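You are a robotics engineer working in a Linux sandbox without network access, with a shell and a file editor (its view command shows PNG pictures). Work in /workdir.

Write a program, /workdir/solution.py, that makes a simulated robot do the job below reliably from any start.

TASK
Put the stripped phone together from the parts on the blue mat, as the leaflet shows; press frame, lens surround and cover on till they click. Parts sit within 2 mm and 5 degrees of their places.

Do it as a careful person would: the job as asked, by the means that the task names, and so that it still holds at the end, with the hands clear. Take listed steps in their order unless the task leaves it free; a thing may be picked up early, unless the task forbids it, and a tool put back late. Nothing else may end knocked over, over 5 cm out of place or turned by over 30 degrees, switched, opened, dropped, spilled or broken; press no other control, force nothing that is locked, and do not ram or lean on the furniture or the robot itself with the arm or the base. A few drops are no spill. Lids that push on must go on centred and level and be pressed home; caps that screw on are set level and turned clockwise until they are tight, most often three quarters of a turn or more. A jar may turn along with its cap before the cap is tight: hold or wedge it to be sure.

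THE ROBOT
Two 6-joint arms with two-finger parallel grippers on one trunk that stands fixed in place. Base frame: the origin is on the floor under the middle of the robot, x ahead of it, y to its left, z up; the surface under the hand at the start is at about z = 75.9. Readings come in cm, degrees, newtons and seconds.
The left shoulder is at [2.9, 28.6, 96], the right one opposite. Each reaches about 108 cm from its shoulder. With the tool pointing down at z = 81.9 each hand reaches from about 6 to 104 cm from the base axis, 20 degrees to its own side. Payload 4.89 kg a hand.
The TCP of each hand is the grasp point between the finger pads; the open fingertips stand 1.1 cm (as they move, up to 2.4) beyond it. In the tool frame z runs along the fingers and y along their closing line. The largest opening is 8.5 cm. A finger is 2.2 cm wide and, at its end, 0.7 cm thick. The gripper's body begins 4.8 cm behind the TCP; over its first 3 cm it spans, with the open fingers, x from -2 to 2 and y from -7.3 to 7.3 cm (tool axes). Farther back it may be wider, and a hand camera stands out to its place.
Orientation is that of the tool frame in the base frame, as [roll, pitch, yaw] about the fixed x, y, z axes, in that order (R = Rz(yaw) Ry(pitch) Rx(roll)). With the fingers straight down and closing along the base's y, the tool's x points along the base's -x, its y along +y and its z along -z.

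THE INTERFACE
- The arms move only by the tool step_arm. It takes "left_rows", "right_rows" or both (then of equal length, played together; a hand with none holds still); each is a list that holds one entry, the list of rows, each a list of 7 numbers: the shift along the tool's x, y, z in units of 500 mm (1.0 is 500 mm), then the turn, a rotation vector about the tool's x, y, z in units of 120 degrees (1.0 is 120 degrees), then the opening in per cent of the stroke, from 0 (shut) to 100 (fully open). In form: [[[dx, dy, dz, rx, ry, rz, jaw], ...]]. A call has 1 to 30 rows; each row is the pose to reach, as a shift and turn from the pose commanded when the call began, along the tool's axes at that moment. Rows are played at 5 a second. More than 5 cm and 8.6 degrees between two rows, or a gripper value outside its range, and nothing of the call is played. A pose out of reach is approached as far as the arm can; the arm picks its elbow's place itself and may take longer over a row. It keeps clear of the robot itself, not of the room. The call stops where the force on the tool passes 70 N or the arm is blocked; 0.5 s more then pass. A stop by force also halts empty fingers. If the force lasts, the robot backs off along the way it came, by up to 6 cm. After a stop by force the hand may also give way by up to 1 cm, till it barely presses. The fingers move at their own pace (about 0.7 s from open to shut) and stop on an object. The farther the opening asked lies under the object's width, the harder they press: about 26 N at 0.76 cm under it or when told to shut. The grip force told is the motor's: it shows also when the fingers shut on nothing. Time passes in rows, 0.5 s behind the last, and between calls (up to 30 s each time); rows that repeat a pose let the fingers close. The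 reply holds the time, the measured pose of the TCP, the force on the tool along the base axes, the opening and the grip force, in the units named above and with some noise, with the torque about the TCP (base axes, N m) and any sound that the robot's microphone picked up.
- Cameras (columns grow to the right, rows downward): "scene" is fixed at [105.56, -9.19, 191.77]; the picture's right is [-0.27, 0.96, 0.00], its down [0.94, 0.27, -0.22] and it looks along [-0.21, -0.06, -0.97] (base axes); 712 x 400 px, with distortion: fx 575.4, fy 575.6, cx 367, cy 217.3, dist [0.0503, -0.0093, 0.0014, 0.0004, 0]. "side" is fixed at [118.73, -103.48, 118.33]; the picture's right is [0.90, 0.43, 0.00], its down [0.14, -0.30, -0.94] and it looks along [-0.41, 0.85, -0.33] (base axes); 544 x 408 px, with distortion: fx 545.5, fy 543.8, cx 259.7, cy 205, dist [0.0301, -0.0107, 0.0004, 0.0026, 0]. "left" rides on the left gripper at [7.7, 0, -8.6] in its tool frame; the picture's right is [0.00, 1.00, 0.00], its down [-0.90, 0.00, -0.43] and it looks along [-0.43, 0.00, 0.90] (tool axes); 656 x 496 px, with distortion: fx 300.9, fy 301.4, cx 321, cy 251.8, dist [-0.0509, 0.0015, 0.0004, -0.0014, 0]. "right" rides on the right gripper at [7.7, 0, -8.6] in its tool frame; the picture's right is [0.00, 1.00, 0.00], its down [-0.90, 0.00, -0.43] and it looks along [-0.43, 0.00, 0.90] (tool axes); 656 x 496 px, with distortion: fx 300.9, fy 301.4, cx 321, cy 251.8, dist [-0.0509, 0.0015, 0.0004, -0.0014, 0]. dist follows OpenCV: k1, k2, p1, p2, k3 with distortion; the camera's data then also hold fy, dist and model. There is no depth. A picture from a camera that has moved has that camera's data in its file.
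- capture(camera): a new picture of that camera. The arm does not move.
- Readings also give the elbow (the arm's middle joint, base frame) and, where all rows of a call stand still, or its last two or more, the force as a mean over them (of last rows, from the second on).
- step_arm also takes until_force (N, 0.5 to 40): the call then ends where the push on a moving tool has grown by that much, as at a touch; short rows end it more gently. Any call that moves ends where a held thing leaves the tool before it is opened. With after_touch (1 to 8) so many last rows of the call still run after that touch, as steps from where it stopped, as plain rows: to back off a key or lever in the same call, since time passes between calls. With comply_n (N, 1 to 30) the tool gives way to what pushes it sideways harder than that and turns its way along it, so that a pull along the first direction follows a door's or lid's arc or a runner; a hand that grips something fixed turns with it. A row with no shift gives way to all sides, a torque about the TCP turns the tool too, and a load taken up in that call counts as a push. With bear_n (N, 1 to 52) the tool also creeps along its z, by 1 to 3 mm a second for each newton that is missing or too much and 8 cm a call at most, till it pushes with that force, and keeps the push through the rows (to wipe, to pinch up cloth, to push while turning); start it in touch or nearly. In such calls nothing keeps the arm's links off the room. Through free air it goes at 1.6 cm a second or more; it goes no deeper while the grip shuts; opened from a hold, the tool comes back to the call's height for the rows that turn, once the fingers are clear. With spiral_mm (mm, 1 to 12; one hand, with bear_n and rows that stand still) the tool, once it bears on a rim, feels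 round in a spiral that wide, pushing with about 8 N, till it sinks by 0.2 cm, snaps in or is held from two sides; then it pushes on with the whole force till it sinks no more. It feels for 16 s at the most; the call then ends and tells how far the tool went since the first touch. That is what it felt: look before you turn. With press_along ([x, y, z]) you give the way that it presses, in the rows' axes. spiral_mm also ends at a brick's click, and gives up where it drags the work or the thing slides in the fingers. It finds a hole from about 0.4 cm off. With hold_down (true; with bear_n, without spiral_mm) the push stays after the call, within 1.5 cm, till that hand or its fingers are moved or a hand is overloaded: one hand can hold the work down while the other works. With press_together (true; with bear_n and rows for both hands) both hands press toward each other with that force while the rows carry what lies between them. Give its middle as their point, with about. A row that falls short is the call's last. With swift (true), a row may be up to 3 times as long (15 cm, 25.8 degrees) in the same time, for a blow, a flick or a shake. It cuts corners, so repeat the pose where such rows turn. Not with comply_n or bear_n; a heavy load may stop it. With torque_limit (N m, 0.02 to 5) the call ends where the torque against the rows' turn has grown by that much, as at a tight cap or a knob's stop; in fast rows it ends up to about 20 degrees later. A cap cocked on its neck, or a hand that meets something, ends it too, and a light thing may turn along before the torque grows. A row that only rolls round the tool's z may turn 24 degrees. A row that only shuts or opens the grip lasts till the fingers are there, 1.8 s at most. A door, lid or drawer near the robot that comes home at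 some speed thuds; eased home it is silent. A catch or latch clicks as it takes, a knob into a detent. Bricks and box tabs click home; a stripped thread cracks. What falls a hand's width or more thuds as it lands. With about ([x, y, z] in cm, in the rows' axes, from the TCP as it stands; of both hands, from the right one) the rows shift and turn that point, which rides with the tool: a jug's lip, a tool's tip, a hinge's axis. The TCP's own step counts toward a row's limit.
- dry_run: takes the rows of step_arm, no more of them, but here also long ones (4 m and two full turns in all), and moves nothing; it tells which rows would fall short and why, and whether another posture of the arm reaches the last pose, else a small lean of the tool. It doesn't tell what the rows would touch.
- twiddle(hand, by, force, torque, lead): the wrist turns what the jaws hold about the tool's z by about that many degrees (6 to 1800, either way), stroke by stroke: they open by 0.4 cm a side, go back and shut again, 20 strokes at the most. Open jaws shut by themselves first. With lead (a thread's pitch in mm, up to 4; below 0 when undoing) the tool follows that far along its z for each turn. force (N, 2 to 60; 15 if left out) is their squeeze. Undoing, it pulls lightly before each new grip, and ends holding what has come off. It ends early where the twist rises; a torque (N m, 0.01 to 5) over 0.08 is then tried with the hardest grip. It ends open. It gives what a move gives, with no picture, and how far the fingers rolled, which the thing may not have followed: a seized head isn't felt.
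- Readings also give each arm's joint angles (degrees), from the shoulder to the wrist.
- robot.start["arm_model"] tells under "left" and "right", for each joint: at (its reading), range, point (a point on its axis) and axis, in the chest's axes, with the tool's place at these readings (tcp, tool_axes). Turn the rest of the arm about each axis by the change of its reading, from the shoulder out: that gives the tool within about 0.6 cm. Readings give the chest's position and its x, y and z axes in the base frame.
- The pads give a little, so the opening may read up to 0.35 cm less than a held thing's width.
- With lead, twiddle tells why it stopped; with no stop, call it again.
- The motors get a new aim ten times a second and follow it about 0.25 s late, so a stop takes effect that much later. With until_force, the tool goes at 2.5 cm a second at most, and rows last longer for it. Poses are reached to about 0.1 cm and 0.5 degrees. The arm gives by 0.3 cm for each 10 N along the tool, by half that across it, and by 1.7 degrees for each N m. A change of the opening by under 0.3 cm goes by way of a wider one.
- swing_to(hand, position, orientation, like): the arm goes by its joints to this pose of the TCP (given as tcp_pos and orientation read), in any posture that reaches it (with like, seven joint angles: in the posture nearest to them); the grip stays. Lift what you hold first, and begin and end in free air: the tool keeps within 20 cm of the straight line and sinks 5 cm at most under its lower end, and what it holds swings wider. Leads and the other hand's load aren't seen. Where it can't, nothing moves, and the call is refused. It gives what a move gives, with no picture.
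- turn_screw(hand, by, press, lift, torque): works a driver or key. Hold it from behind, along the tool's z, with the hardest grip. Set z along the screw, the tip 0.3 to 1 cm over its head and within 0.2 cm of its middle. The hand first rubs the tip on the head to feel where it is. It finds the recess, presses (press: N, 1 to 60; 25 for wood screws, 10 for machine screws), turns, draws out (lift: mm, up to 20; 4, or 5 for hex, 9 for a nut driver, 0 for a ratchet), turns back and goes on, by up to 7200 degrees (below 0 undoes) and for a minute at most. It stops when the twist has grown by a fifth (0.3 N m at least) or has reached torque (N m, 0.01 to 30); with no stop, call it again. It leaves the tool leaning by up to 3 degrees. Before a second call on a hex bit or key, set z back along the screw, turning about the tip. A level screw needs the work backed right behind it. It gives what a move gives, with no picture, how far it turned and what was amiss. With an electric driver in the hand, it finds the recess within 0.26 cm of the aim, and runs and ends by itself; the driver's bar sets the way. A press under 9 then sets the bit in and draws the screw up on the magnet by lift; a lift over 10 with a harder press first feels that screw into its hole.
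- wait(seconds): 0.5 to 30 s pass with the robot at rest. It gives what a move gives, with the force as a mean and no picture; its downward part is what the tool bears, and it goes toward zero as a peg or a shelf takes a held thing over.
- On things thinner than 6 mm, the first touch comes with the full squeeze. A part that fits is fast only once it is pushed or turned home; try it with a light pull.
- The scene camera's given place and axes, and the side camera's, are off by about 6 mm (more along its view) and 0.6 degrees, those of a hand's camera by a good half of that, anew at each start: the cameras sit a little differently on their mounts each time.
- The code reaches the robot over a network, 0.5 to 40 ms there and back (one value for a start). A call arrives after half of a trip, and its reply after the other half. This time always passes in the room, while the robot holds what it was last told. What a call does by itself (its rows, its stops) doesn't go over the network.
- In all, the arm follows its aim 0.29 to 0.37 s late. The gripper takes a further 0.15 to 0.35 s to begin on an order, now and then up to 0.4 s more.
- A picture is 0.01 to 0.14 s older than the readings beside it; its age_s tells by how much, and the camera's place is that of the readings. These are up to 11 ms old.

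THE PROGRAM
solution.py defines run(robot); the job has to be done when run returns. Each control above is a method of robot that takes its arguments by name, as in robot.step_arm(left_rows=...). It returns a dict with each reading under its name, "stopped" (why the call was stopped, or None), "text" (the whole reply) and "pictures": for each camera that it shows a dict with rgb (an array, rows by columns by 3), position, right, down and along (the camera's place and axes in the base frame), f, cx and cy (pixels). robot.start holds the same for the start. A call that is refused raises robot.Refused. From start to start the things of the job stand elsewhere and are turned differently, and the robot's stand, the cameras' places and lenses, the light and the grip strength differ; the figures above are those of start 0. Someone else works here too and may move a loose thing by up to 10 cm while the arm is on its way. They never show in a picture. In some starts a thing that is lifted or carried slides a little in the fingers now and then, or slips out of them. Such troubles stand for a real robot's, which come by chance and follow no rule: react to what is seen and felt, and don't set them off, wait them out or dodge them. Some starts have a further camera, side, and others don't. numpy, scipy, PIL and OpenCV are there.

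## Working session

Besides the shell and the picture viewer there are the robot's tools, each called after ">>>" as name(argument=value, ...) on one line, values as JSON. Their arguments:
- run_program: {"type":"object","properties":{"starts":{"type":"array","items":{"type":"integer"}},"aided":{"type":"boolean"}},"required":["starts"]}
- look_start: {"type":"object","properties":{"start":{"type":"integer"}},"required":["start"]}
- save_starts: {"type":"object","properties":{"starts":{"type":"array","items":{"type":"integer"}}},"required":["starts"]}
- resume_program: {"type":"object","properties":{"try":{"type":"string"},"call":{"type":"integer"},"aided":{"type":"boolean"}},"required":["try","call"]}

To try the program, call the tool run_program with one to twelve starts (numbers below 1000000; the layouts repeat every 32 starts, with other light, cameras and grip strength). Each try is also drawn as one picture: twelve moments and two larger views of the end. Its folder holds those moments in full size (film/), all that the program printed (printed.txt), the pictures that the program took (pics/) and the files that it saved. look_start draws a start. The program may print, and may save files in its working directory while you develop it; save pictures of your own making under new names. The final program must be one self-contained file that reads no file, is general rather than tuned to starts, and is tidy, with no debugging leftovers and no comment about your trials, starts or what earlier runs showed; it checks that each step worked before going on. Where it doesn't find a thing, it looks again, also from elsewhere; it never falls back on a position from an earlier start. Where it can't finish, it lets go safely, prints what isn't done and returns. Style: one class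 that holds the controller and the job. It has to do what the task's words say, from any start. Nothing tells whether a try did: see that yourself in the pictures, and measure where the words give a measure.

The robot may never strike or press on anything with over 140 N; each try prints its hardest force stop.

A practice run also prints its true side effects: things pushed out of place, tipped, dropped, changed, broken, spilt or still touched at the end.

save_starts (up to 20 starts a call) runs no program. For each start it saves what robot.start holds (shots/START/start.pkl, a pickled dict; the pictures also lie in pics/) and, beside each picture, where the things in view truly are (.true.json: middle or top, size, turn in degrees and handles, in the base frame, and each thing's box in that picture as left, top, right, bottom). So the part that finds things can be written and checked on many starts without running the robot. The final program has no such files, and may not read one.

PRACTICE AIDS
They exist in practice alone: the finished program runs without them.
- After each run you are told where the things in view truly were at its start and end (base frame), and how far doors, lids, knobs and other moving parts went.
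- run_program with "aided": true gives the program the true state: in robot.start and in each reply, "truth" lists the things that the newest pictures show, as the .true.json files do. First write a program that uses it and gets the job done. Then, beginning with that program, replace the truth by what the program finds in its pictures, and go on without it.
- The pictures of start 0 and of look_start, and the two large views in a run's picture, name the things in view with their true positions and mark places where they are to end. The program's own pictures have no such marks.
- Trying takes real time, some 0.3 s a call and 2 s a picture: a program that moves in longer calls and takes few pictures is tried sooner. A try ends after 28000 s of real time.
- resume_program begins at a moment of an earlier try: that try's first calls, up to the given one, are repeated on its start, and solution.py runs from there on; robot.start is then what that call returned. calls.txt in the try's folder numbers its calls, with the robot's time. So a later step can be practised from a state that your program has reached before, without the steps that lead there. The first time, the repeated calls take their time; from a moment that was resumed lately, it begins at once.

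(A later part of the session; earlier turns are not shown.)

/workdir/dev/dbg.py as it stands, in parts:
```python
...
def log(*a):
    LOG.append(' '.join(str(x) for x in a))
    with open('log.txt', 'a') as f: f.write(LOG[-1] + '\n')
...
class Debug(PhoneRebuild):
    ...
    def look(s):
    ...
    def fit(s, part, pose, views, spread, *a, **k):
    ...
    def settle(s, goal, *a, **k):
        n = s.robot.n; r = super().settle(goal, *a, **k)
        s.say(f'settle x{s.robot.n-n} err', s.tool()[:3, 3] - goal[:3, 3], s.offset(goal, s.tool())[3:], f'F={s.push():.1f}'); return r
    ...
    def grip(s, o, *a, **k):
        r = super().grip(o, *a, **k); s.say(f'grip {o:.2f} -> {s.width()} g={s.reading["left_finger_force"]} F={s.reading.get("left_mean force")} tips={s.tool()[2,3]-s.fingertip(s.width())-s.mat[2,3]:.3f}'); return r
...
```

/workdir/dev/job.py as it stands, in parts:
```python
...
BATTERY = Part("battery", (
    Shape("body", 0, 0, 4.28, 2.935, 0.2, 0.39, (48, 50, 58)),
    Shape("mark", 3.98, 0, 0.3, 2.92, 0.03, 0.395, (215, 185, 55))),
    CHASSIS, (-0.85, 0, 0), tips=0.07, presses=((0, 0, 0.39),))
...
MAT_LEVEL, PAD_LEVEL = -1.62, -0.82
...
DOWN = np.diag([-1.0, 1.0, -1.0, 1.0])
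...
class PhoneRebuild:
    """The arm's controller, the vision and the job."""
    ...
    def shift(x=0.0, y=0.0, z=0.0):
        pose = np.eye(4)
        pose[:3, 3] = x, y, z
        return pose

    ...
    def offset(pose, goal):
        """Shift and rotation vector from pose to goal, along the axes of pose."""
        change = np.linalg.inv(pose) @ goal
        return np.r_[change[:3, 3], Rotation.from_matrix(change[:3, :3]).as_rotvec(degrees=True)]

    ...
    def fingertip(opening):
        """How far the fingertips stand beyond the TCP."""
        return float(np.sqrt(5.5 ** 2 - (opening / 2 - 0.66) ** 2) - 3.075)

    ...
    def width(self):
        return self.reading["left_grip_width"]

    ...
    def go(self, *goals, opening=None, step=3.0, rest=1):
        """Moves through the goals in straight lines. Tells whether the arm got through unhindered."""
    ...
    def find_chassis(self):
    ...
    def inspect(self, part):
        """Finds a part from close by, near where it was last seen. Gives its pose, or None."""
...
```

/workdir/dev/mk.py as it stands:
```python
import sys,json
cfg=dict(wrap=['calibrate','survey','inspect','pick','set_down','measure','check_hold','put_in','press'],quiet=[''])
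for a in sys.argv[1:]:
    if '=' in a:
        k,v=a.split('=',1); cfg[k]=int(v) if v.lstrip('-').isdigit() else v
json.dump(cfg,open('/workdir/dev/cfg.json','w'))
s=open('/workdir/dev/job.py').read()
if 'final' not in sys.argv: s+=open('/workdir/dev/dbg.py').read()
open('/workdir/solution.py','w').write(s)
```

```bash
cd /workdir; grep -H RESULT runs/01[6-9]*/log.txt | cut -c1-200
```

```text
runs/016_start12/log.txt:RESULT h=0.06 sq=0.65 w0=5.89 g=23.7 k=2 t=49.0 ok=True [5.89, 5.89, 5.89]
runs/016_start12/log.txt:RESULT h=0.08 sq=0.3 w0=5.9 g=11.1 k=2 t=63.9 ok=True [5.9, 5.9, 5.9]
runs/016_start12/log.txt:RESULT h=0.10 sq=0.65 w0=5.88 g=23.4 k=2 t=78.9 ok=True [5.88, 5.88, 5.88]
runs/016_start12/log.txt:RESULT h=0.10 sq=0.3 w0=5.89 g=11.4 k=2 t=95.2 ok=True [5.89, 5.89, 5.89]
runs/016_start12/log.txt:RESULT h=0.07 sq=0.65 w0=5.9 g=23.1 k=2 t=111.9 ok=True [5.9, 5.9, 5.9]
runs/016_start12/log.txt:RESULT h=0.08 sq=0.3 w0=5.87 g=11.7 k=1 t=123.9 ok=False [5.87, 5.39]
runs/016_start12/log.txt:RESULT h=0.11 sq=0.65 w0=5.88 g=23.3 k=2 t=143.0 ok=True [5.88, 5.88, 5.88]
runs/016_start12/log.txt:RESULT h=0.15 sq=0.3 w0=5.89 g=11.4 k=2 t=161.9 ok=True [5.89, 5.89, 5.89]
runs/016_start12/log.txt:RESULT h=0.12 sq=0.65 w0=5.9 g=23.4 k=0 t=174.8 ok=False [5.26]
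runs/016_start12/log.txt:RESULT h=0.07 sq=0.3 w0=5.88 g=11.5 k=2 t=192.9 ok=True [5.88, 5.88, 5.88]
runs/016_start13/log.txt:RESULT h=0.12 sq=0.65 w0=5.87 g=26.5 k=2 t=53.3 ok=True [5.87, 5.87, 5.87]
runs/016_start13/log.txt:RESULT h=0.09 sq=0.3 w0=5.89 g=9.6 k=2 t=69.2 ok=True [5.89, 5.89, 5.89]
runs/016_start13/log.txt:RESULT h=0.11 sq=0.65 w0=5.89 g=25.0 k=2 t=83.6 ok=True [5.89, 5.89, 5.89]
runs/016_start13/log.txt:RESULT h=0.12 sq=0.3 w0=5.88 g=10.0 k=2 t=97.8 ok=True [5.88, 5.88, 5.88]
runs/016_start13/log.txt:RESULT h=0.05 sq=0.65 w0=5.89 g=24.9 k=2 t=112.6 ok=True [5.89, 5.89, 5.89]
runs/016_start13/log.txt:RESULT h=0.08 sq=0.3 w0=5.88 g=10.1 k=2 t=127.8 ok=True [5.88, 5.88, 5.88]
runs/016_start13/log.txt:RESULT h=0.12 sq=0.65 w0=5.88 g=25.3 k=2 t=142.4 ok=True [5.88, 5.88, 5.88]
runs/016_start13/log.txt:RESULT h=0.11 sq=0.3 w0=5.91 g=10.3 k=2 t=159.3 ok=True [5.91, 5.91, 5.91]
runs/016_start13/log.txt:RESULT h=0.08 sq=0.65 w0=5.89 g=25.2 k=2 t=176.6 ok=True [5.89, 5.89, 5.89]
runs/016_start13/log.txt:RESULT h=0.09 sq=0.3 w0=5.91 g=10.7 k=2 t=191.6 ok=True [5.91, 5.91, 5.91]
runs/016_start19/log.txt:RESULT h=0.08 sq=0.65 w0=5.9 g=33.7 k=2 t=48.6 ok=True [5.9, 5.9, 5.9]
runs/016_start19/log.txt:RESULT h=0.06 sq=0.3 w0=5.88 g=16.6 k=2 t=64.9 ok=True [5.88, 5.88, 5.88]
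runs/016_start19/log.txt:RESULT h=0.08 sq=0.65 w0=5.9 g=34.1 k=2 t=81.3 ok=True [5.9, 5.9, 5.9]
runs/016_start19/log.txt:RESULT h=0.12 sq=0.3 w0=5.91 g=16.3 k=2 t=101.8 ok=True [5.91, 5.91, 5.91]
runs/016_start19/log.txt:RESULT h=0.10 sq=0.65 w0=5.88 g=33.7 k=2 t=121.5 ok=True [5.88, 5.88, 5.88]
runs/016_start19/log.txt:RESULT h=0.43 sq=0.3 w0=5.4 g=0.4 k=0 t=132.5 ok=False [5.65]
runs/016_start19/log.txt:RESULT h=0.09 sq=0.65 w0=5.87 g=33.5 k=2 t=152.2 ok=True [5.87, 5.87, 5.87]
runs/016_start19/log.txt:RESULT h=0.10 sq=0.3 w0=5.87 g=16.1 k=2 t=167.3 ok=True [5.87, 5.87, 5.87]
runs/016_start19/log.txt:RESULT h=0.06 sq=0.65 w0=5.89 g=34.5 k=2 t=188.6 ok=True [5.89, 5.89, 5.89]
runs/016_start19/log.txt:RESULT h=0.05 sq=0.3 w0=5.89 g=16.4 k=2 t=206.6 ok=True [5.89, 5.89, 5.89]
runs/016_start27/log.txt:RESULT h=0.06 sq=0.65 w0=5.88 g=23.8 k=2 t=51.0 ok=True [5.88, 5.88, 5.88]
runs/016_start27/log.txt:RESULT h=0.09 sq=0.3 w0=5.88 g=12.1 k=2 t=65.8 ok=True [5.88, 5.88, 5.88]
runs/016_start27/log.txt:RESULT h=0.16 sq=0.65 w0=5.27 g=0.0 k=0 t=76.1 ok=False [5.24]
runs/016_start27/log.txt:RESULT h=0.05 sq=0.3 w0=5.9 g=11.8 k=2 t=93.8 ok=True [5.9, 5.9, 5.9]
runs/016_start27/log.txt:RESULT h=0.04 sq=0.65 w0=5.89 g=23.7 k=2 t=112.5 ok=True [5.89, 5.89, 5.89]
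runs/016_start27/log.txt:RESULT h=0.06 sq=0.3 w0=5.87 g=11.7 k=2 t=127.1 ok=True [5.87, 5.87, 5.87]
runs/016_start27/log.txt:RESULT h=0.09 sq=0.65 w0=5.88 g=23.3 k=2 t=141.7 ok=True [5.88, 5.88, 5.88]
runs/016_start27/log.txt:RESULT h=0.09 sq=0.3 w0=5.88 g=11.5 k=2 t=156.1 ok=True [5.88, 5.88, 5.88]
runs/016_start27/log.txt:RESULT h=-0.01 sq=0.65 w0=5.88 g=22.8 k=2 t=170.5 ok=False [5.88, 5.88, 5.24]
runs/016_start27/log.txt:RESULT h=0.08 sq=0.3 w0=5.87 g=11.1 k=2 t=192.4 ok=True [5.87, 5.87, 5.87]
```

```bash
cd /workdir; grep -n -B8 -A3 "h=0.43" runs/016_start19/log.txt | cut -c1-200; grep -E "t=12[5-9]|t=13[0-3]" runs/016_start19/steps.txt | cut -c1-200; grep -E "TEXT" runs/016*/log.txt | cut -c1-200; grep -E "fit chassis" runs/016*/log.txt | cut -c1-260
cat > dev/exp7.py <<'EOF'
J.find_chassis()
part = BATTERY; w = 2*part.shapes[0].half_y
J.poses[part.name] = J.mat @ J.shift(-2.5, -12.5, PAD_LEVEL)
pose = None
for h in (-0.68, -0.2, 0.02)*3:
    if pose is None:
        pose = J.inspect(part)
        if pose is None: break
        J.poses[part.name] = pose
    tool = pose @ J.shift(z=max(h, J.mat[2,3]+MAT_LEVEL+0.03-pose[2,3]) + J.fingertip(w)) @ DOWN
    J.go(tool, opening=w+0.7, step=0.5)
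    J.settle(tool, 0.3, 0.04)
    J.grip(w - 0.65); at = J.tool(); w0 = J.width(); g0 = J.reading['left_finger_force']
    up = J.shift(z=2.0) @ J.aim
    J.go(up)
    v = J.look(); p, share = PhoneRebuild.fit(J, part, v.tool @ np.linalg.inv(at) @ pose, [v], (1,1,.02,1,3,1), (12, 8, 4, 2.5, 1.5)); hold = np.linalg.inv(v.tool) @ p
    for k in range(4):
        ok = J.go(*[J.shift(y=1.2) @ up, J.shift(y=-1.2) @ up, up, J.shift(x=-1.5) @ up, J.shift(x=1.5) @ up, up]*5, rest=0)
        if not ok or J.reading['left_finger_force'] < 2: ok = False; break
    J.go()
    v = J.look(); p, share = PhoneRebuild.fit(J, part, v.tool @ hold, [v], (1,1,.02,1,3,1), (12, 8, 4, 2.5, 1.5))
    log(f'RESULT h={at[2,3]-J.fingertip(w)-pose[2,3]:.2f} w0={w0} g={g0} k={k} t={J.reading["clock"]} ok={ok} share={share:.2f}', J.offset(v.tool @ hold, p))
    if ok:
        J.go(at, step=0.5); J.grip(w + 0.7)
    else:
        J.go(J.shift(z=1.5) @ J.aim); pose = None
EOF
python3 dev/mk.py exp=/workdir/dev/exp7.py
```

```text
31-[65] grip 6.57 -> 6.62 g=0.0 F=[-0.03, 0.1, -0.26] tips=-0.409
32-[70] settle x4 err [ 0.07  -0.054  0.013] [ 0.1   -0.2   -0.206] F=0.1
33-[71] grip 5.22 -> 5.88 g=33.7 F=[-0.02, 0.02, 0.07] tips=-0.714
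34-RESULT h=0.10 sq=0.65 w0=5.88 g=33.7 k=2 t=121.5 ok=True [5.88, 5.88, 5.88]
35-[77] grip 6.57 -> 6.62 g=0.0 F=[0.16, 0.08, 0.53] tips=-0.629
36-[79] settle x1 err [-0.05  -0.004  0.033] [ 0.1   -0.1   -0.106] F=-0.0
37-  [80] TEXT stopped in row 3 (left hand): the held thing left the tool; the commanded pose is now the measured one stopped in row 3 (left hand): the held thing left the tool; the commanded pose is 
38-[80] grip 5.57 -> 5.4 g=0.4 F=[-0.31, 0.59, 1.76] tips=-0.487
39:RESULT h=0.43 sq=0.3 w0=5.4 g=0.4 k=0 t=132.5 ok=False [5.65]
40-[85]     TRUTH phone battery ([70.3, 6.3, 77.5], -89.0, 0, [77.3, 77.7])
41-[85]  search battery 0.64@[ -2.5 -12.8  -0.2] 0.26@[  0.6 -12.8  -4.9] 0.22@[ -5.6 -12.7   5.6]
42-[85]  fit battery v85 n=1 share=0.91 [ -2.492 -12.714  -0.82    0.      0.      0.511] moved [ 0.015  0.039  0.     0.    -0.     0.661]
78 t=125.9 p=[70.28, 6.48, 79.35] o=[-179.9, 0.1, -179.9] F=[0.0, 0.0, 0.4] M=[0.0, 0.0, 0.02] w=6.62 g=0.0 aim=[70.39  6.42 79.34]
79 t=127.1 p=[70.27, 6.47, 79.34] o=[-179.9, 0.1, -179.9] F=[-0.02, -0.13, -0.03] M=[0.03, -0.02, -0.02] w=6.62 g=0.1 aim=[70.32  6.47 79.31]
80 t=128.7 p=[70.31, 6.54, 79.67] o=[-179.8, 0.1, -179.8] F=[-0.31, 0.59, 1.76] M=[0.0, -0.01, -0.01] w=5.4 g=0.4 aim=[70.32  6.47 79.31]
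81 t=130.4 p=[70.4, 6.36, 81.57] o=[-179.8, 0.1, -179.8] F=[-0.2, -0.2, -0.4] M=[0.01, 0.0, -0.01] w=5.65 g=0.0 aim=[70.31  6.54 79.67]
82 t=132.5 p=[70.28, 6.42, 81.62] o=[-179.7, 0.2, -179.8] F=[-0.5, 0.6, 0.6] M=[0.01, 0.02, -0.01] w=5.65 g=0.0 aim=[70.31  6.54 81.67]
83 t=133.6 p=[70.31, 6.46, 83.21] o=[-179.7, 0.1, -179.8] F=[0.0, -0.1, 0.3] M=[0.01, 0.02, 0.0] w=5.65 g=0.0 aim=[70.31  6.54 81.67]
runs/016_start12/log.txt:  [79] TEXT stopped in row 4 (left hand): the held thing left the tool; the commanded pose is now the measured one stopped in row 4 (left hand): the held thing left the tool; 
runs/016_start12/log.txt:  [111] TEXT stopped in row 7 (left hand): the held thing left the tool; the commanded pose is now the measured one stopped in row 7 (left hand): the held thing left the tool;
runs/016_start19/log.txt:  [80] TEXT stopped in row 3 (left hand): the held thing left the tool; the commanded pose is now the measured one stopped in row 3 (left hand): the held thing left the tool; 
runs/016_start27/log.txt:  [110] TEXT stopped in row 7 (left hand): the held thing left the tool; the commanded pose is now the measured one stopped in row 7 (left hand): the held thing left the tool;
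runs/016_start12/log.txt:[7]  fit chassis v7 n=1 share=0.80 [ 0.402 -0.065  0.012 -0.    -0.    -0.328] moved [ 0.122 -0.065  0.012 -0.    -0.    -0.328]
runs/016_start12/log.txt:[9]  fit chassis v9 n=2 share=0.99 [ 0.634 -0.307 -0.105 -0.    -0.    -0.294] moved [ 0.233 -0.241 -0.117 -0.     0.     0.034] fix [-0.402 -0.027 -0.047 -0.317  0.344  0.198]
runs/016_start12/log.txt:[11]  fit chassis v11 n=3 share=0.98 [ 0.663 -0.247  0.022 -0.     0.     0.14 ] moved [0.029 0.061 0.127 0.    0.    0.434] fix [-0.443  0.088 -0.125 -0.248  0.639 -0.158]
runs/016_start12/log.txt:[13]  fit chassis v13 n=4 share=0.98 [ 0.684 -0.269  0.144  0.     0.     0.193] moved [ 0.021 -0.022  0.122  0.    -0.     0.053] fix [-0.457  0.071 -0.248 -0.449  0.627 -0.207]
runs/016_start12/log.txt:[15]  fit chassis v15 n=5 share=0.97 [ 0.673 -0.259  0.192  0.     0.     0.184] moved [-0.01   0.01   0.048  0.     0.    -0.009] fix [-0.448  0.118 -0.281 -0.36   0.63  -0.189]
runs/016_start12/log.txt:[17]  fit chassis v17 n=6 share=0.97 [ 0.672 -0.259  0.31   0.     0.    -0.032] moved [-0.002 -0.     0.118  0.    -0.    -0.215] fix [-0.467  0.166 -0.384 -0.374  0.65   0.048]
runs/016_start13/log.txt:[7]  fit chassis v7 n=1 share=1.00 [ 0.136  0.013  0.428 -0.     0.     0.266] moved [ 0.136  0.013  0.428 -0.     0.     0.266]
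runs/016_start13/log.txt:[9]  fit chassis v9 n=2 share=0.97 [ 0.49   0.264  0.481 -0.     0.     0.245] moved [ 0.355  0.249  0.054 -0.     0.    -0.021] fix [ 0.185  0.205  0.114 -0.341  0.165  0.07 ]
runs/016_start13/log.txt:[11]  fit chassis v11 n=3 share=0.99 [ 0.505  0.26   0.481 -0.     0.     0.154] moved [ 0.015 -0.004 -0.001 -0.     0.    -0.091] fix [ 0.174  0.189  0.125 -0.417  0.167  0.162]
runs/016_start13/log.txt:[13]  fit chassis v13 n=4 share=0.99 [ 0.494  0.265  0.502 -0.     0.     0.07 ] moved [-0.011  0.005  0.021 -0.     0.    -0.083] fix [ 0.201  0.222  0.105 -0.335  0.097  0.24 ]
runs/016_start13/log.txt:[15]  fit chassis v15 n=5 share=0.99 [ 0.501  0.264  0.623 -0.     0.     0.074] moved [ 0.007 -0.001  0.121 -0.     0.     0.004] fix [ 0.198  0.269 -0.002 -0.363  0.092  0.245]
runs/016_start13/log.txt:[17]  fit chassis v17 n=6 share=0.99 [ 0.502  0.265  0.865 -0.     0.     0.038] moved [ 0.001  0.001  0.243 -0.     0.    -0.036] fix [ 0.195  0.369 -0.22  -0.374  0.096  0.285]
runs/016_start19/log.txt:[7]  fit chassis v7 n=1 share=0.99 [ 0.158  0.075 -0.143 -0.    -0.    -0.186] moved [ 0.158  0.075 -0.143 -0.    -0.    -0.186]
runs/016_start19/log.txt:[9]  fit chassis v9 n=2 share=0.85 [ 0.541  0.28  -0.122 -0.    -0.    -0.247] moved [ 0.382  0.206  0.021 -0.    -0.    -0.061] fix [-0.039  0.4    0.197  0.164  0.604  0.305]
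runs/016_start19/log.txt:[11]  fit chassis v11 n=3 share=0.95 [ 0.498  0.333 -0.247 -0.    -0.    -0.217] moved [-0.043  0.053 -0.125  0.    -0.     0.03 ] fix [ 0.281  0.206  0.241 -0.13  -0.052  0.026]
runs/016_start19/log.txt:[13]  fit chassis v13 n=4 share=0.97 [ 0.501  0.359 -0.395 -0.    -0.     0.214] moved [ 0.003  0.026 -0.149 -0.    -0.     0.43 ] fix [ 0.221  0.208  0.398  0.034  0.217 -0.331]
runs/016_start19/log.txt:[15]  fit chassis v15 n=5 share=0.96 [ 0.49   0.352 -0.467 -0.    -0.     0.261] moved [-0.012 -0.007 -0.072 -0.    -0.     0.047] fix [ 0.215  0.172  0.463  0.054  0.239 -0.365]
runs/016_start19/log.txt:[17]  fit chassis v17 n=6 share=0.96 [ 0.489  0.353 -0.503 -0.    -0.     0.151] moved [-0.     0.001 -0.035 -0.    -0.    -0.11 ] fix [ 0.208  0.152  0.491  0.034  0.245 -0.257]
runs/016_start27/log.txt:[7]  fit chassis v7 n=1 share=0.99 [ 0.165 -0.267 -0.097  0.    -0.    -0.083] moved [ 0.165  0.013 -0.097  0.    -0.    -0.083]
runs/016_start27/log.txt:[9]  fit chassis v9 n=2 share=0.84 [ 0.064 -0.255 -0.125 -0.    -0.    -0.083] moved [-0.101  0.012 -0.028 -0.    -0.    -0.   ] fix [ 0.032 -0.037 -0.025  0.158 -0.049 -0.028]
runs/016_start27/log.txt:[11]  fit chassis v11 n=3 share=0.76 [ 0.061 -0.411 -0.155  0.     0.    -0.698] moved [-0.003 -0.156 -0.03   0.     0.    -0.615] fix [-0.174 -0.109  0.013  0.034 -0.008  0.617]
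runs/016_start27/log.txt:[13]  fit chassis v13 n=4 share=0.97 [-0.028 -0.518 -0.185  0.     0.     0.386] moved [-0.088 -0.108 -0.03   0.     0.     1.084] fix [-0.219 -0.189 -0.013  0.051 -0.032 -0.51 ]
runs/016_start27/log.txt:[15]  fit chassis v15 n=5 share=0.97 [-0.024 -0.516 -0.116  0.     0.     0.429] moved [0.004 0.002 0.069 0.    0.    0.043] fix [-0.218 -0.156 -0.075  0.05  -0.031 -0.536]
runs/016_start27/log.txt:[17]  fit chassis v17 n=6 share=0.97 [-0.021 -0.513  0.092  0.     0.     0.204] moved [ 0.003  0.003  0.208  0.     0.    -0.225] fix [-0.235 -0.081 -0.266 -0.005 -0.009 -0.281]
```

>>> run_program(starts=[5,12,19,27,13,24,0,1], aided=true)

```text
start 5: the program ran to its end; ended at 336 s after 144 calls; force stops 0; side effects: none; picture: runs/017_start5/film.png
truly, at the start (base frame, cm): logic board middle [80.6, 11.0, 77.5], turned -90.0 degrees; large camera middle [81.3, 3.2, 77.5], turned -90.0 degrees; small camera middle [81.3, -1.8, 77.5], turned -90.0 degrees; socket board middle [75.3, 3.2, 77.5], turned -90.0 degrees; phone loudspeaker middle [75.3, -2.3, 77.5], turned -90.0 degrees; vibration motor middle [68.3, -2.3, 77.5], turned -90.0 degrees; phone battery middle [70.3, 11.5, 77.5], turned -90.0 degrees; inner frame middle [72.8, 36.8, 77.6], turned -90.0 degrees; lens surround middle [68.3, 3.2, 77.5], turned -90.0 degrees; teal phone cover middle [74.6, 48.3, 77.4], turned -90.0 degrees; phone rebuild leaflet middle [66.2, -33.6, 89.2], turned -99.0 degrees; phone chassis middle [72.8, 24.0, 78.2], turned -90.0 degrees; blue repair mat middle [72.8, 24.0, 77.1], turned -90.0 degrees; electric glue remover middle [88.3, -12.2, 77.2], turned -38.0 degrees; opened phone middle [91.1, -25.2, 76.6], turned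 -9.0 degrees; charging port middle [89.9, -32.7, 76.7], slid to -0.0 (shut 0.0, open 0.0)
truly, at the end (base frame, cm): logic board middle [80.6, 11.0, 77.5], turned -90.0 degrees; large camera middle [81.3, 3.2, 77.5], turned -90.0 degrees; small camera middle [81.3, -1.8, 77.5], turned -90.0 degrees; socket board middle [75.3, 3.2, 77.5], turned -90.0 degrees; phone loudspeaker middle [75.3, -2.3, 77.5], turned -90.0 degrees; vibration motor middle [68.3, -2.3, 77.5], turned -90.0 degrees; phone battery middle [71.1, 10.6, 77.5], turned -94.0 degrees; inner frame middle [72.8, 36.8, 77.6], turned -90.0 degrees; lens surround middle [68.3, 3.2, 77.5], turned -90.0 degrees; teal phone cover middle [74.6, 48.3, 77.4], turned -90.0 degrees; phone chassis middle [72.8, 24.0, 78.2], turned -90.0 degrees; blue repair mat middle [72.8, 24.0, 77.1], turned -90.0 degrees; phone rebuild leaflet middle [66.2, -33.6, 89.2], turned -99.0 degrees; electric glue remover middle [88.3, -12.2, 77.2], turned -38.0 degrees; solder reel middle [97.2, 30.0, 77.1], turned -90.0 degrees; two-pocket blister tray middle [102.7, 4.7, 76.6], turned -41.0 degrees
truly, parts that move: charging port slides from 0 (shut) to 0 (open) mm: -0 at the start, -0 to -0 on the way, -0 at the end; glue remover switch slides from 0 (shut) to 6 (open) mm: 0 at the start, 0 to 0 on the way, 0 at the end
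calls 144 clock 336.1 clicks 0 real 578s

start 12: the program ran to its end; ended at 344 s after 158 calls; force stops 0; side effects: none; picture: runs/017_start12/film.png
truly, at the start (base frame, cm): logic board middle [85.6, 11.0, 77.5], turned -90.0 degrees; large camera middle [86.3, 3.2, 77.5], turned -90.0 degrees; small camera middle [86.3, -1.8, 77.5], turned -90.0 degrees; socket board middle [80.3, 3.2, 77.5], turned -90.0 degrees; phone loudspeaker middle [80.3, -2.3, 77.5], turned -90.0 degrees; vibration motor middle [73.3, -2.3, 77.5], turned -90.0 degrees; phone battery middle [75.3, 11.5, 77.5], turned -90.0 degrees; inner frame middle [77.8, 36.8, 77.6], turned -90.0 degrees; lens surround middle [73.3, 3.2, 77.5], turned -90.0 degrees; teal phone cover middle [79.6, 48.3, 77.4], turned -90.0 degrees; phone rebuild leaflet middle [71.5, -32.0, 89.2], turned -104.0 degrees; phone chassis middle [77.8, 24.0, 78.2], turned -90.0 degrees; blue repair mat middle [77.8, 24.0, 77.1], turned -90.0 degrees; glue remover switch middle [92.8, -11.7, 78.7], slid to 0.0 (shut 0.0, open 0.6); electric glue remover middle [93.3, -12.2, 77.2], turned -38.0 degrees; opened phone middle [96.1, -25.2, 76.6], turned -9.0 degrees
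truly, at the end (base frame, cm): logic board middle [85.6, 11.0, 77.5], turned -90.0 degrees; large camera middle [86.3, 3.2, 77.5], turned -90.0 degrees; small camera middle [86.3, -1.8, 77.5], turned -90.0 degrees; socket board middle [80.3, 3.2, 77.5], turned -90.0 degrees; phone loudspeaker middle [80.3, -2.3, 77.5], turned -90.0 degrees; vibration motor middle [73.3, -2.3, 77.5], turned -90.0 degrees; phone battery middle [75.6, 10.2, 77.5], turned -88.0 degrees; inner frame middle [77.8, 36.8, 77.6], turned -90.0 degrees; lens surround middle [73.3, 3.2, 77.5], turned -90.0 degrees; teal phone cover middle [79.6, 48.3, 77.4], turned -90.0 degrees; phone chassis middle [77.8, 24.0, 78.2], turned -90.0 degrees; blue repair mat middle [77.8, 24.0, 77.1], turned -90.0 degrees; phone rebuild leaflet middle [71.5, -32.0, 89.2], turned -104.0 degrees; glue remover switch middle [92.8, -11.7, 78.7], slid to 0.0 (shut 0.0, open 0.6); electric glue remover middle [93.3, -12.2, 77.2], turned -38.0 degrees; solder reel middle [102.2, 30.0, 77.1], turned -90.0 degrees
truly, parts that move: glue remover switch slides from 0 (shut) to 6 (open) mm: 0 at the start, 0 to 0 on the way, 0 at the end
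calls 158 clock 344.1 clicks 0 real 594s

start 19: the program ran to its end; ended at 381 s after 150 calls; force stops 0; side effects: none; picture: runs/017_start19/film.png
truly, at the start (base frame, cm): logic board middle [80.6, 6.0, 77.5], turned -90.0 degrees; large camera middle [81.3, -1.8, 77.5], turned -90.0 degrees; small camera middle [81.3, -6.8, 77.5], turned -90.0 degrees; socket board middle [75.3, -1.8, 77.5], turned -90.0 degrees; phone loudspeaker middle [75.3, -7.3, 77.5], turned -90.0 degrees; vibration motor middle [68.3, -7.3, 77.5], turned -90.0 degrees; phone battery middle [70.3, 6.5, 77.5], turned -90.0 degrees; inner frame middle [72.8, 31.8, 77.6], turned -90.0 degrees; lens surround middle [68.3, -1.8, 77.5], turned -90.0 degrees; teal phone cover middle [74.6, 43.3, 77.4], turned -90.0 degrees; phone rebuild leaflet middle [65.8, -35.7, 89.2], turned -103.0 degrees; phone chassis middle [72.8, 19.0, 78.2], turned -90.0 degrees; blue repair mat middle [72.8, 19.0, 77.1], turned -90.0 degrees
truly, at the end (base frame, cm): logic board middle [80.6, 6.0, 77.5], turned -90.0 degrees; large camera middle [81.3, -1.8, 77.5], turned -90.0 degrees; small camera middle [81.3, -6.8, 77.5], turned -90.0 degrees; socket board middle [75.3, -1.8, 77.5], turned -90.0 degrees; phone loudspeaker middle [75.3, -7.3, 77.5], turned -90.0 degrees; vibration motor middle [68.3, -7.3, 77.5], turned -90.0 degrees; phone battery middle [70.5, 6.5, 77.5], turned -90.0 degrees; inner frame middle [72.8, 31.8, 77.6], turned -90.0 degrees; lens surround middle [68.3, -1.8, 77.5], turned -90.0 degrees; teal phone cover middle [74.6, 43.3, 77.4], turned -90.0 degrees; phone chassis middle [72.8, 19.0, 78.2], turned -90.0 degrees; blue repair mat middle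 [72.8, 19.0, 77.1], turned -90.0 degrees; phone rebuild leaflet middle [65.8, -35.7, 89.2], turned -103.0 degrees; electric glue remover middle [88.3, -17.2, 77.2], turned -38.0 degrees; solder reel middle [97.2, 25.0, 77.1], turned -90.0 degrees; two-pocket blister tray middle [102.7, -0.3, 76.6], turned -41.0 degrees
truly, parts that move: glue remover switch slides from 0 (shut) to 6 (open) mm: 0 at the start, 0 to 0 on the way, 0 at the end
calls 150 clock 380.8 clicks 0 real 662s

start 27: the program ran to its end; ended at 314 s after 144 calls; force stops 0; side effects: none; picture: runs/017_start27/film.png
truly, at the start (base frame, cm): logic board middle [80.6, 11.0, 77.5], turned -90.0 degrees; large camera middle [81.3, 3.2, 77.5], turned -90.0 degrees; small camera middle [81.3, -1.8, 77.5], turned -90.0 degrees; socket board middle [75.3, 3.2, 77.5], turned -90.0 degrees; phone loudspeaker middle [75.3, -2.3, 77.5], turned -90.0 degrees; vibration motor middle [68.3, -2.3, 77.5], turned -90.0 degrees; phone battery middle [70.3, 11.5, 77.5], turned -90.0 degrees; inner frame middle [72.8, 36.8, 77.6], turned -90.0 degrees; lens surround middle [68.3, 3.2, 77.5], turned -90.0 degrees; teal phone cover middle [74.6, 48.3, 77.4], turned -90.0 degrees; phone rebuild leaflet middle [66.5, -32.0, 89.2], turned -104.0 degrees; phone chassis middle [72.8, 24.0, 78.2], turned -90.0 degrees; blue repair mat middle [72.8, 24.0, 77.1], turned -90.0 degrees; jar lid middle [92.0, 57.5, 82.1], turned -90.0 degrees; glue remover switch middle [87.8, -11.7, 78.7], slid to 0.0 (shut 0.0, open 0.6); screw tray middle [92.5, 40.0, 76.6], turned -86.0 degrees
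truly, at the end (base frame, cm): logic board middle [80.6, 10.9, 77.5], turned -90.0 degrees; large camera middle [81.3, 3.1, 77.5], turned -90.0 degrees; small camera middle [81.3, -1.9, 77.5], turned -90.0 degrees; socket board middle [75.3, 3.1, 77.5], turned -90.0 degrees; phone loudspeaker middle [75.3, -2.4, 77.5], turned -90.0 degrees; vibration motor middle [68.3, -2.4, 77.5], turned -90.0 degrees; phone battery middle [69.7, 9.2, 77.5], turned -86.0 degrees; inner frame middle [72.8, 36.7, 77.6], turned -90.0 degrees; lens surround middle [68.3, 3.1, 77.5], turned -90.0 degrees; teal phone cover middle [74.6, 48.2, 77.4], turned -90.0 degrees; phone chassis middle [72.8, 23.9, 78.2], turned -90.0 degrees; blue repair mat middle [72.8, 23.9, 77.1], turned -90.0 degrees; phone rebuild leaflet middle [66.5, -32.0, 89.2], turned -104.0 degrees; electric glue remover middle [88.3, -12.2, 77.2], turned -38.0 degrees; screwdriver swivel middle [94.2, -13.1, 76.8], turned to 0.0 degrees (shut 0.0, open 360.0); two-pocket blister tray middle [102.7, 4.7, 76.6], turned -41.0 degrees
truly, parts that move: glue remover switch slides from 0 (shut) to 6 (open) mm: 0 at the start, 0 to 0 on the way, 0 at the end; screwdriver swivel turns from 0 (shut) to 360 (open) degrees: 0 at the start, 0 to 0 on the way, 0 at the end
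calls 144 clock 314.1 clicks 0 real 544s

start 13: the program ran to its end; ended at 373 s after 148 calls; force stops 0; side effects: none; picture: runs/017_start13/film.png
truly, at the start (base frame, cm): logic board middle [85.6, 11.0, 77.5], turned -90.0 degrees; large camera middle [86.3, 3.2, 77.5], turned -90.0 degrees; small camera middle [86.3, -1.8, 77.5], turned -90.0 degrees; socket board middle [80.3, 3.2, 77.5], turned -90.0 degrees; phone loudspeaker middle [80.3, -2.3, 77.5], turned -90.0 degrees; vibration motor middle [73.3, -2.3, 77.5], turned -90.0 degrees; phone battery middle [75.3, 11.5, 77.5], turned -90.0 degrees; inner frame middle [77.8, 36.8, 77.6], turned -90.0 degrees; lens surround middle [73.3, 3.2, 77.5], turned -90.0 degrees; teal phone cover middle [79.6, 48.3, 77.4], turned -90.0 degrees; phone chassis middle [77.8, 24.0, 78.2], turned -90.0 degrees; blue repair mat middle [77.8, 24.0, 77.1], turned -90.0 degrees; phone rebuild leaflet middle [69.9, -31.2, 89.2], turned -106.0 degrees; screw tray middle [97.5, 40.0, 76.6], turned -86.0 degrees
truly, at the end (base frame, cm): logic board middle [85.6, 11.0, 77.5], turned -90.0 degrees; large camera middle [86.3, 3.2, 77.5], turned -90.0 degrees; small camera middle [86.3, -1.8, 77.5], turned -90.0 degrees; socket board middle [80.3, 3.2, 77.5], turned -90.0 degrees; phone loudspeaker middle [80.3, -2.3, 77.5], turned -90.0 degrees; vibration motor middle [73.3, -2.3, 77.5], turned -90.0 degrees; phone battery middle [74.9, 11.5, 77.5], turned -90.0 degrees; inner frame middle [77.8, 36.8, 77.6], turned -90.0 degrees; lens surround middle [73.3, 3.2, 77.5], turned -90.0 degrees; teal phone cover middle [79.6, 48.3, 77.4], turned -90.0 degrees; phone chassis middle [77.8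, 24.0, 78.2], turned -90.0 degrees; blue repair mat middle [77.8, 24.0, 77.1], turned -90.0 degrees; electric glue remover middle [93.3, -12.2, 77.2], turned -38.0 degrees; solder reel middle [102.2, 30.0, 77.1], turned -90.0 degrees; phone rebuild leaflet middle [69.9, -31.2, 89.2], turned -106.0 degrees; two-pocket blister tray middle [107.7, 4.7, 76.6], turned -41.0 degrees
calls 148 clock 373.3 clicks 0 real 635s

start 24: the program ran to its end; ended at 327 s after 148 calls; force stops 0; side effects: none; picture: runs/017_start24/film.png
truly, at the start (base frame, cm): logic board middle [85.6, 11.0, 77.5], turned -90.0 degrees; large camera middle [86.3, 3.2, 77.5], turned -90.0 degrees; small camera middle [86.3, -1.8, 77.5], turned -90.0 degrees; socket board middle [80.3, 3.2, 77.5], turned -90.0 degrees; phone loudspeaker middle [80.3, -2.3, 77.5], turned -90.0 degrees; vibration motor middle [73.3, -2.3, 77.5], turned -90.0 degrees; phone battery middle [75.3, 11.5, 77.5], turned -90.0 degrees; inner frame middle [77.8, 36.8, 77.6], turned -90.0 degrees; lens surround middle [73.3, 3.2, 77.5], turned -90.0 degrees; teal phone cover middle [79.6, 48.3, 77.4], turned -90.0 degrees; phone rebuild leaflet middle [71.2, -31.7, 89.2], turned -103.0 degrees; phone chassis middle [77.8, 24.0, 78.2], turned -90.0 degrees; electric glue remover middle [93.3, -12.2, 77.2], turned -38.0 degrees; opened phone middle [96.1, -25.2, 76.6], turned -9.0 degrees; charging plug middle [94.6, -34.9, 76.7], turned -9.0 degrees; blue repair mat middle [77.8, 24.0, 77.1], turned -90.0 degrees
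truly, at the end (base frame, cm): logic board middle [85.6, 11.0, 77.5], turned -90.0 degrees; large camera middle [86.3, 3.2, 77.5], turned -90.0 degrees; small camera middle [86.3, -1.8, 77.5], turned -90.0 degrees; socket board middle [80.3, 3.2, 77.5], turned -90.0 degrees; phone loudspeaker middle [80.3, -2.3, 77.5], turned -90.0 degrees; vibration motor middle [73.3, -2.3, 77.5], turned -90.0 degrees; phone battery middle [76.1, 11.3, 77.5], turned -94.0 degrees; inner frame middle [77.8, 36.8, 77.6], turned -90.0 degrees; lens surround middle [73.3, 3.2, 77.5], turned -90.0 degrees; teal phone cover middle [79.6, 48.3, 77.4], turned -90.0 degrees; phone chassis middle [77.8, 24.0, 78.2], turned -90.0 degrees; blue repair mat middle [77.8, 24.0, 77.1], turned -90.0 degrees; phone rebuild leaflet middle [71.2, -31.7, 89.2], turned -103.0 degrees; electric glue remover middle [93.3, -12.2, 77.2], turned -38.0 degrees; solder reel middle [102.2, 30.0, 77.1], turned -90.0 degrees; two-pocket blister tray middle [107.7, 4.7, 76.6], turned -41.0 degrees
truly, parts that move: glue remover switch slides from 0 (shut) to 6 (open) mm: 0 at the start, 0 to 0 on the way, 0 at the end
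calls 148 clock 326.5 clicks 0 real 580s

start 0: the program ran to its end; ended at 361 s after 149 calls; force stops 0; side effects: none; picture: runs/017_start0/film.png
truly, at the start (base frame, cm): logic board middle [85.6, -4.0, 77.5], turned -90.0 degrees; large camera middle [86.3, -11.8, 77.5], turned -90.0 degrees; small camera middle [86.3, -16.8, 77.5], turned -90.0 degrees; socket board middle [80.3, -11.8, 77.5], turned -90.0 degrees; phone loudspeaker middle [80.3, -17.3, 77.5], turned -90.0 degrees; vibration motor middle [73.3, -17.3, 77.5], turned -90.0 degrees; phone battery middle [75.3, -3.5, 77.5], turned -90.0 degrees; inner frame middle [77.8, 21.8, 77.6], turned -90.0 degrees; lens surround middle [73.3, -11.8, 77.5], turned -90.0 degrees; teal phone cover middle [79.6, 33.3, 77.4], turned -90.0 degrees; phone rebuild leaflet middle [70.4, -48.6, 89.2], turned -101.0 degrees; phone chassis middle [77.8, 9.0, 78.2], turned -90.0 degrees; blue repair mat middle [77.8, 9.0, 77.1], turned -90.0 degrees; electric glue remover middle [93.3, -27.2, 77.2], turned -38.0 degrees; opened phone middle [96.1, -40.2, 76.6], turned -9.0 degrees
truly, at the end (base frame, cm): logic board middle [85.6, -4.0, 77.5], turned -90.0 degrees; large camera middle [86.3, -11.8, 77.5], turned -90.0 degrees; small camera middle [86.3, -16.8, 77.5], turned -90.0 degrees; socket board middle [80.3, -11.8, 77.5], turned -90.0 degrees; phone loudspeaker middle [80.3, -17.3, 77.5], turned -90.0 degrees; vibration motor middle [73.3, -17.3, 77.5], turned -90.0 degrees; phone battery middle [76.5, -2.9, 77.5], turned -90.0 degrees; inner frame middle [77.8, 21.8, 77.6], turned -90.0 degrees; lens surround middle [73.3, -11.8, 77.5], turned -90.0 degrees; teal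 phone cover middle [79.6, 33.3, 77.4], turned -90.0 degrees; phone chassis middle [77.8, 9.0, 78.2], turned -90.0 degrees; blue repair mat middle [77.8, 9.0, 77.1], turned -90.0 degrees; phone rebuild leaflet middle [70.4, -48.6, 89.2], turned -101.0 degrees; electric glue remover middle [93.3, -27.2, 77.2], turned -38.0 degrees; two-pocket blister tray middle [107.7, -10.3, 76.6], turned -41.0 degrees; solder reel middle [102.2, 15.0, 77.1], turned -90.0 degrees
calls 149 clock 361.2 clicks 0 real 638s

start 1: the program ran to its end; ended at 343 s after 151 calls; force stops 0; side effects: none; picture: runs/017_start1/film.png
truly, at the start (base frame, cm): logic board middle [85.6, 6.0, 77.5], turned -90.0 degrees; large camera middle [86.3, -1.8, 77.5], turned -90.0 degrees; small camera middle [86.3, -6.8, 77.5], turned -90.0 degrees; socket board middle [80.3, -1.8, 77.5], turned -90.0 degrees; phone loudspeaker middle [80.3, -7.3, 77.5], turned -90.0 degrees; vibration motor middle [73.3, -7.3, 77.5], turned -90.0 degrees; phone battery middle [75.3, 6.5, 77.5], turned -90.0 degrees; inner frame middle [77.8, 31.8, 77.6], turned -90.0 degrees; lens surround middle [73.3, -1.8, 77.5], turned -90.0 degrees; teal phone cover middle [79.6, 43.3, 77.4], turned -90.0 degrees; phone rebuild leaflet middle [69.6, -38.0, 89.2], turned -105.0 degrees; phone chassis middle [77.8, 19.0, 78.2], turned -90.0 degrees; blue repair mat middle [77.8, 19.0, 77.1], turned -90.0 degrees
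truly, at the end (base frame, cm): logic board middle [85.6, 6.0, 77.5], turned -90.0 degrees; large camera middle [86.3, -1.8, 77.5], turned -90.0 degrees; small camera middle [86.3, -6.8, 77.5], turned -90.0 degrees; socket board middle [80.3, -1.8, 77.5], turned -90.0 degrees; phone loudspeaker middle [80.3, -7.3, 77.5], turned -90.0 degrees; vibration motor middle [73.3, -7.3, 77.5], turned -90.0 degrees; phone battery middle [76.1, 6.3, 77.5], turned -89.0 degrees; inner frame middle [77.8, 31.8, 77.6], turned -90.0 degrees; lens surround middle [73.3, -1.8, 77.5], turned -90.0 degrees; teal phone cover middle [79.6, 43.3, 77.4], turned -90.0 degrees; phone chassis middle [77.8, 19.0, 78.2], turned -90.0 degrees; blue repair mat middle [77.8, 19.0, 77.1], turned -90.0 degrees; electric glue remover middle [93.3, -17.2, 77.2], turned -38.0 degrees; phone rebuild leaflet middle [69.6, -38.0, 89.2], turned -105.0 degrees; solder reel middle [102.2, 25.0, 77.1], turned -90.0 degrees; two-pocket blister tray middle [107.7, -0.3, 76.6], turned -41.0 degrees
calls 151 clock 343.0 clicks 0 real 595s
```

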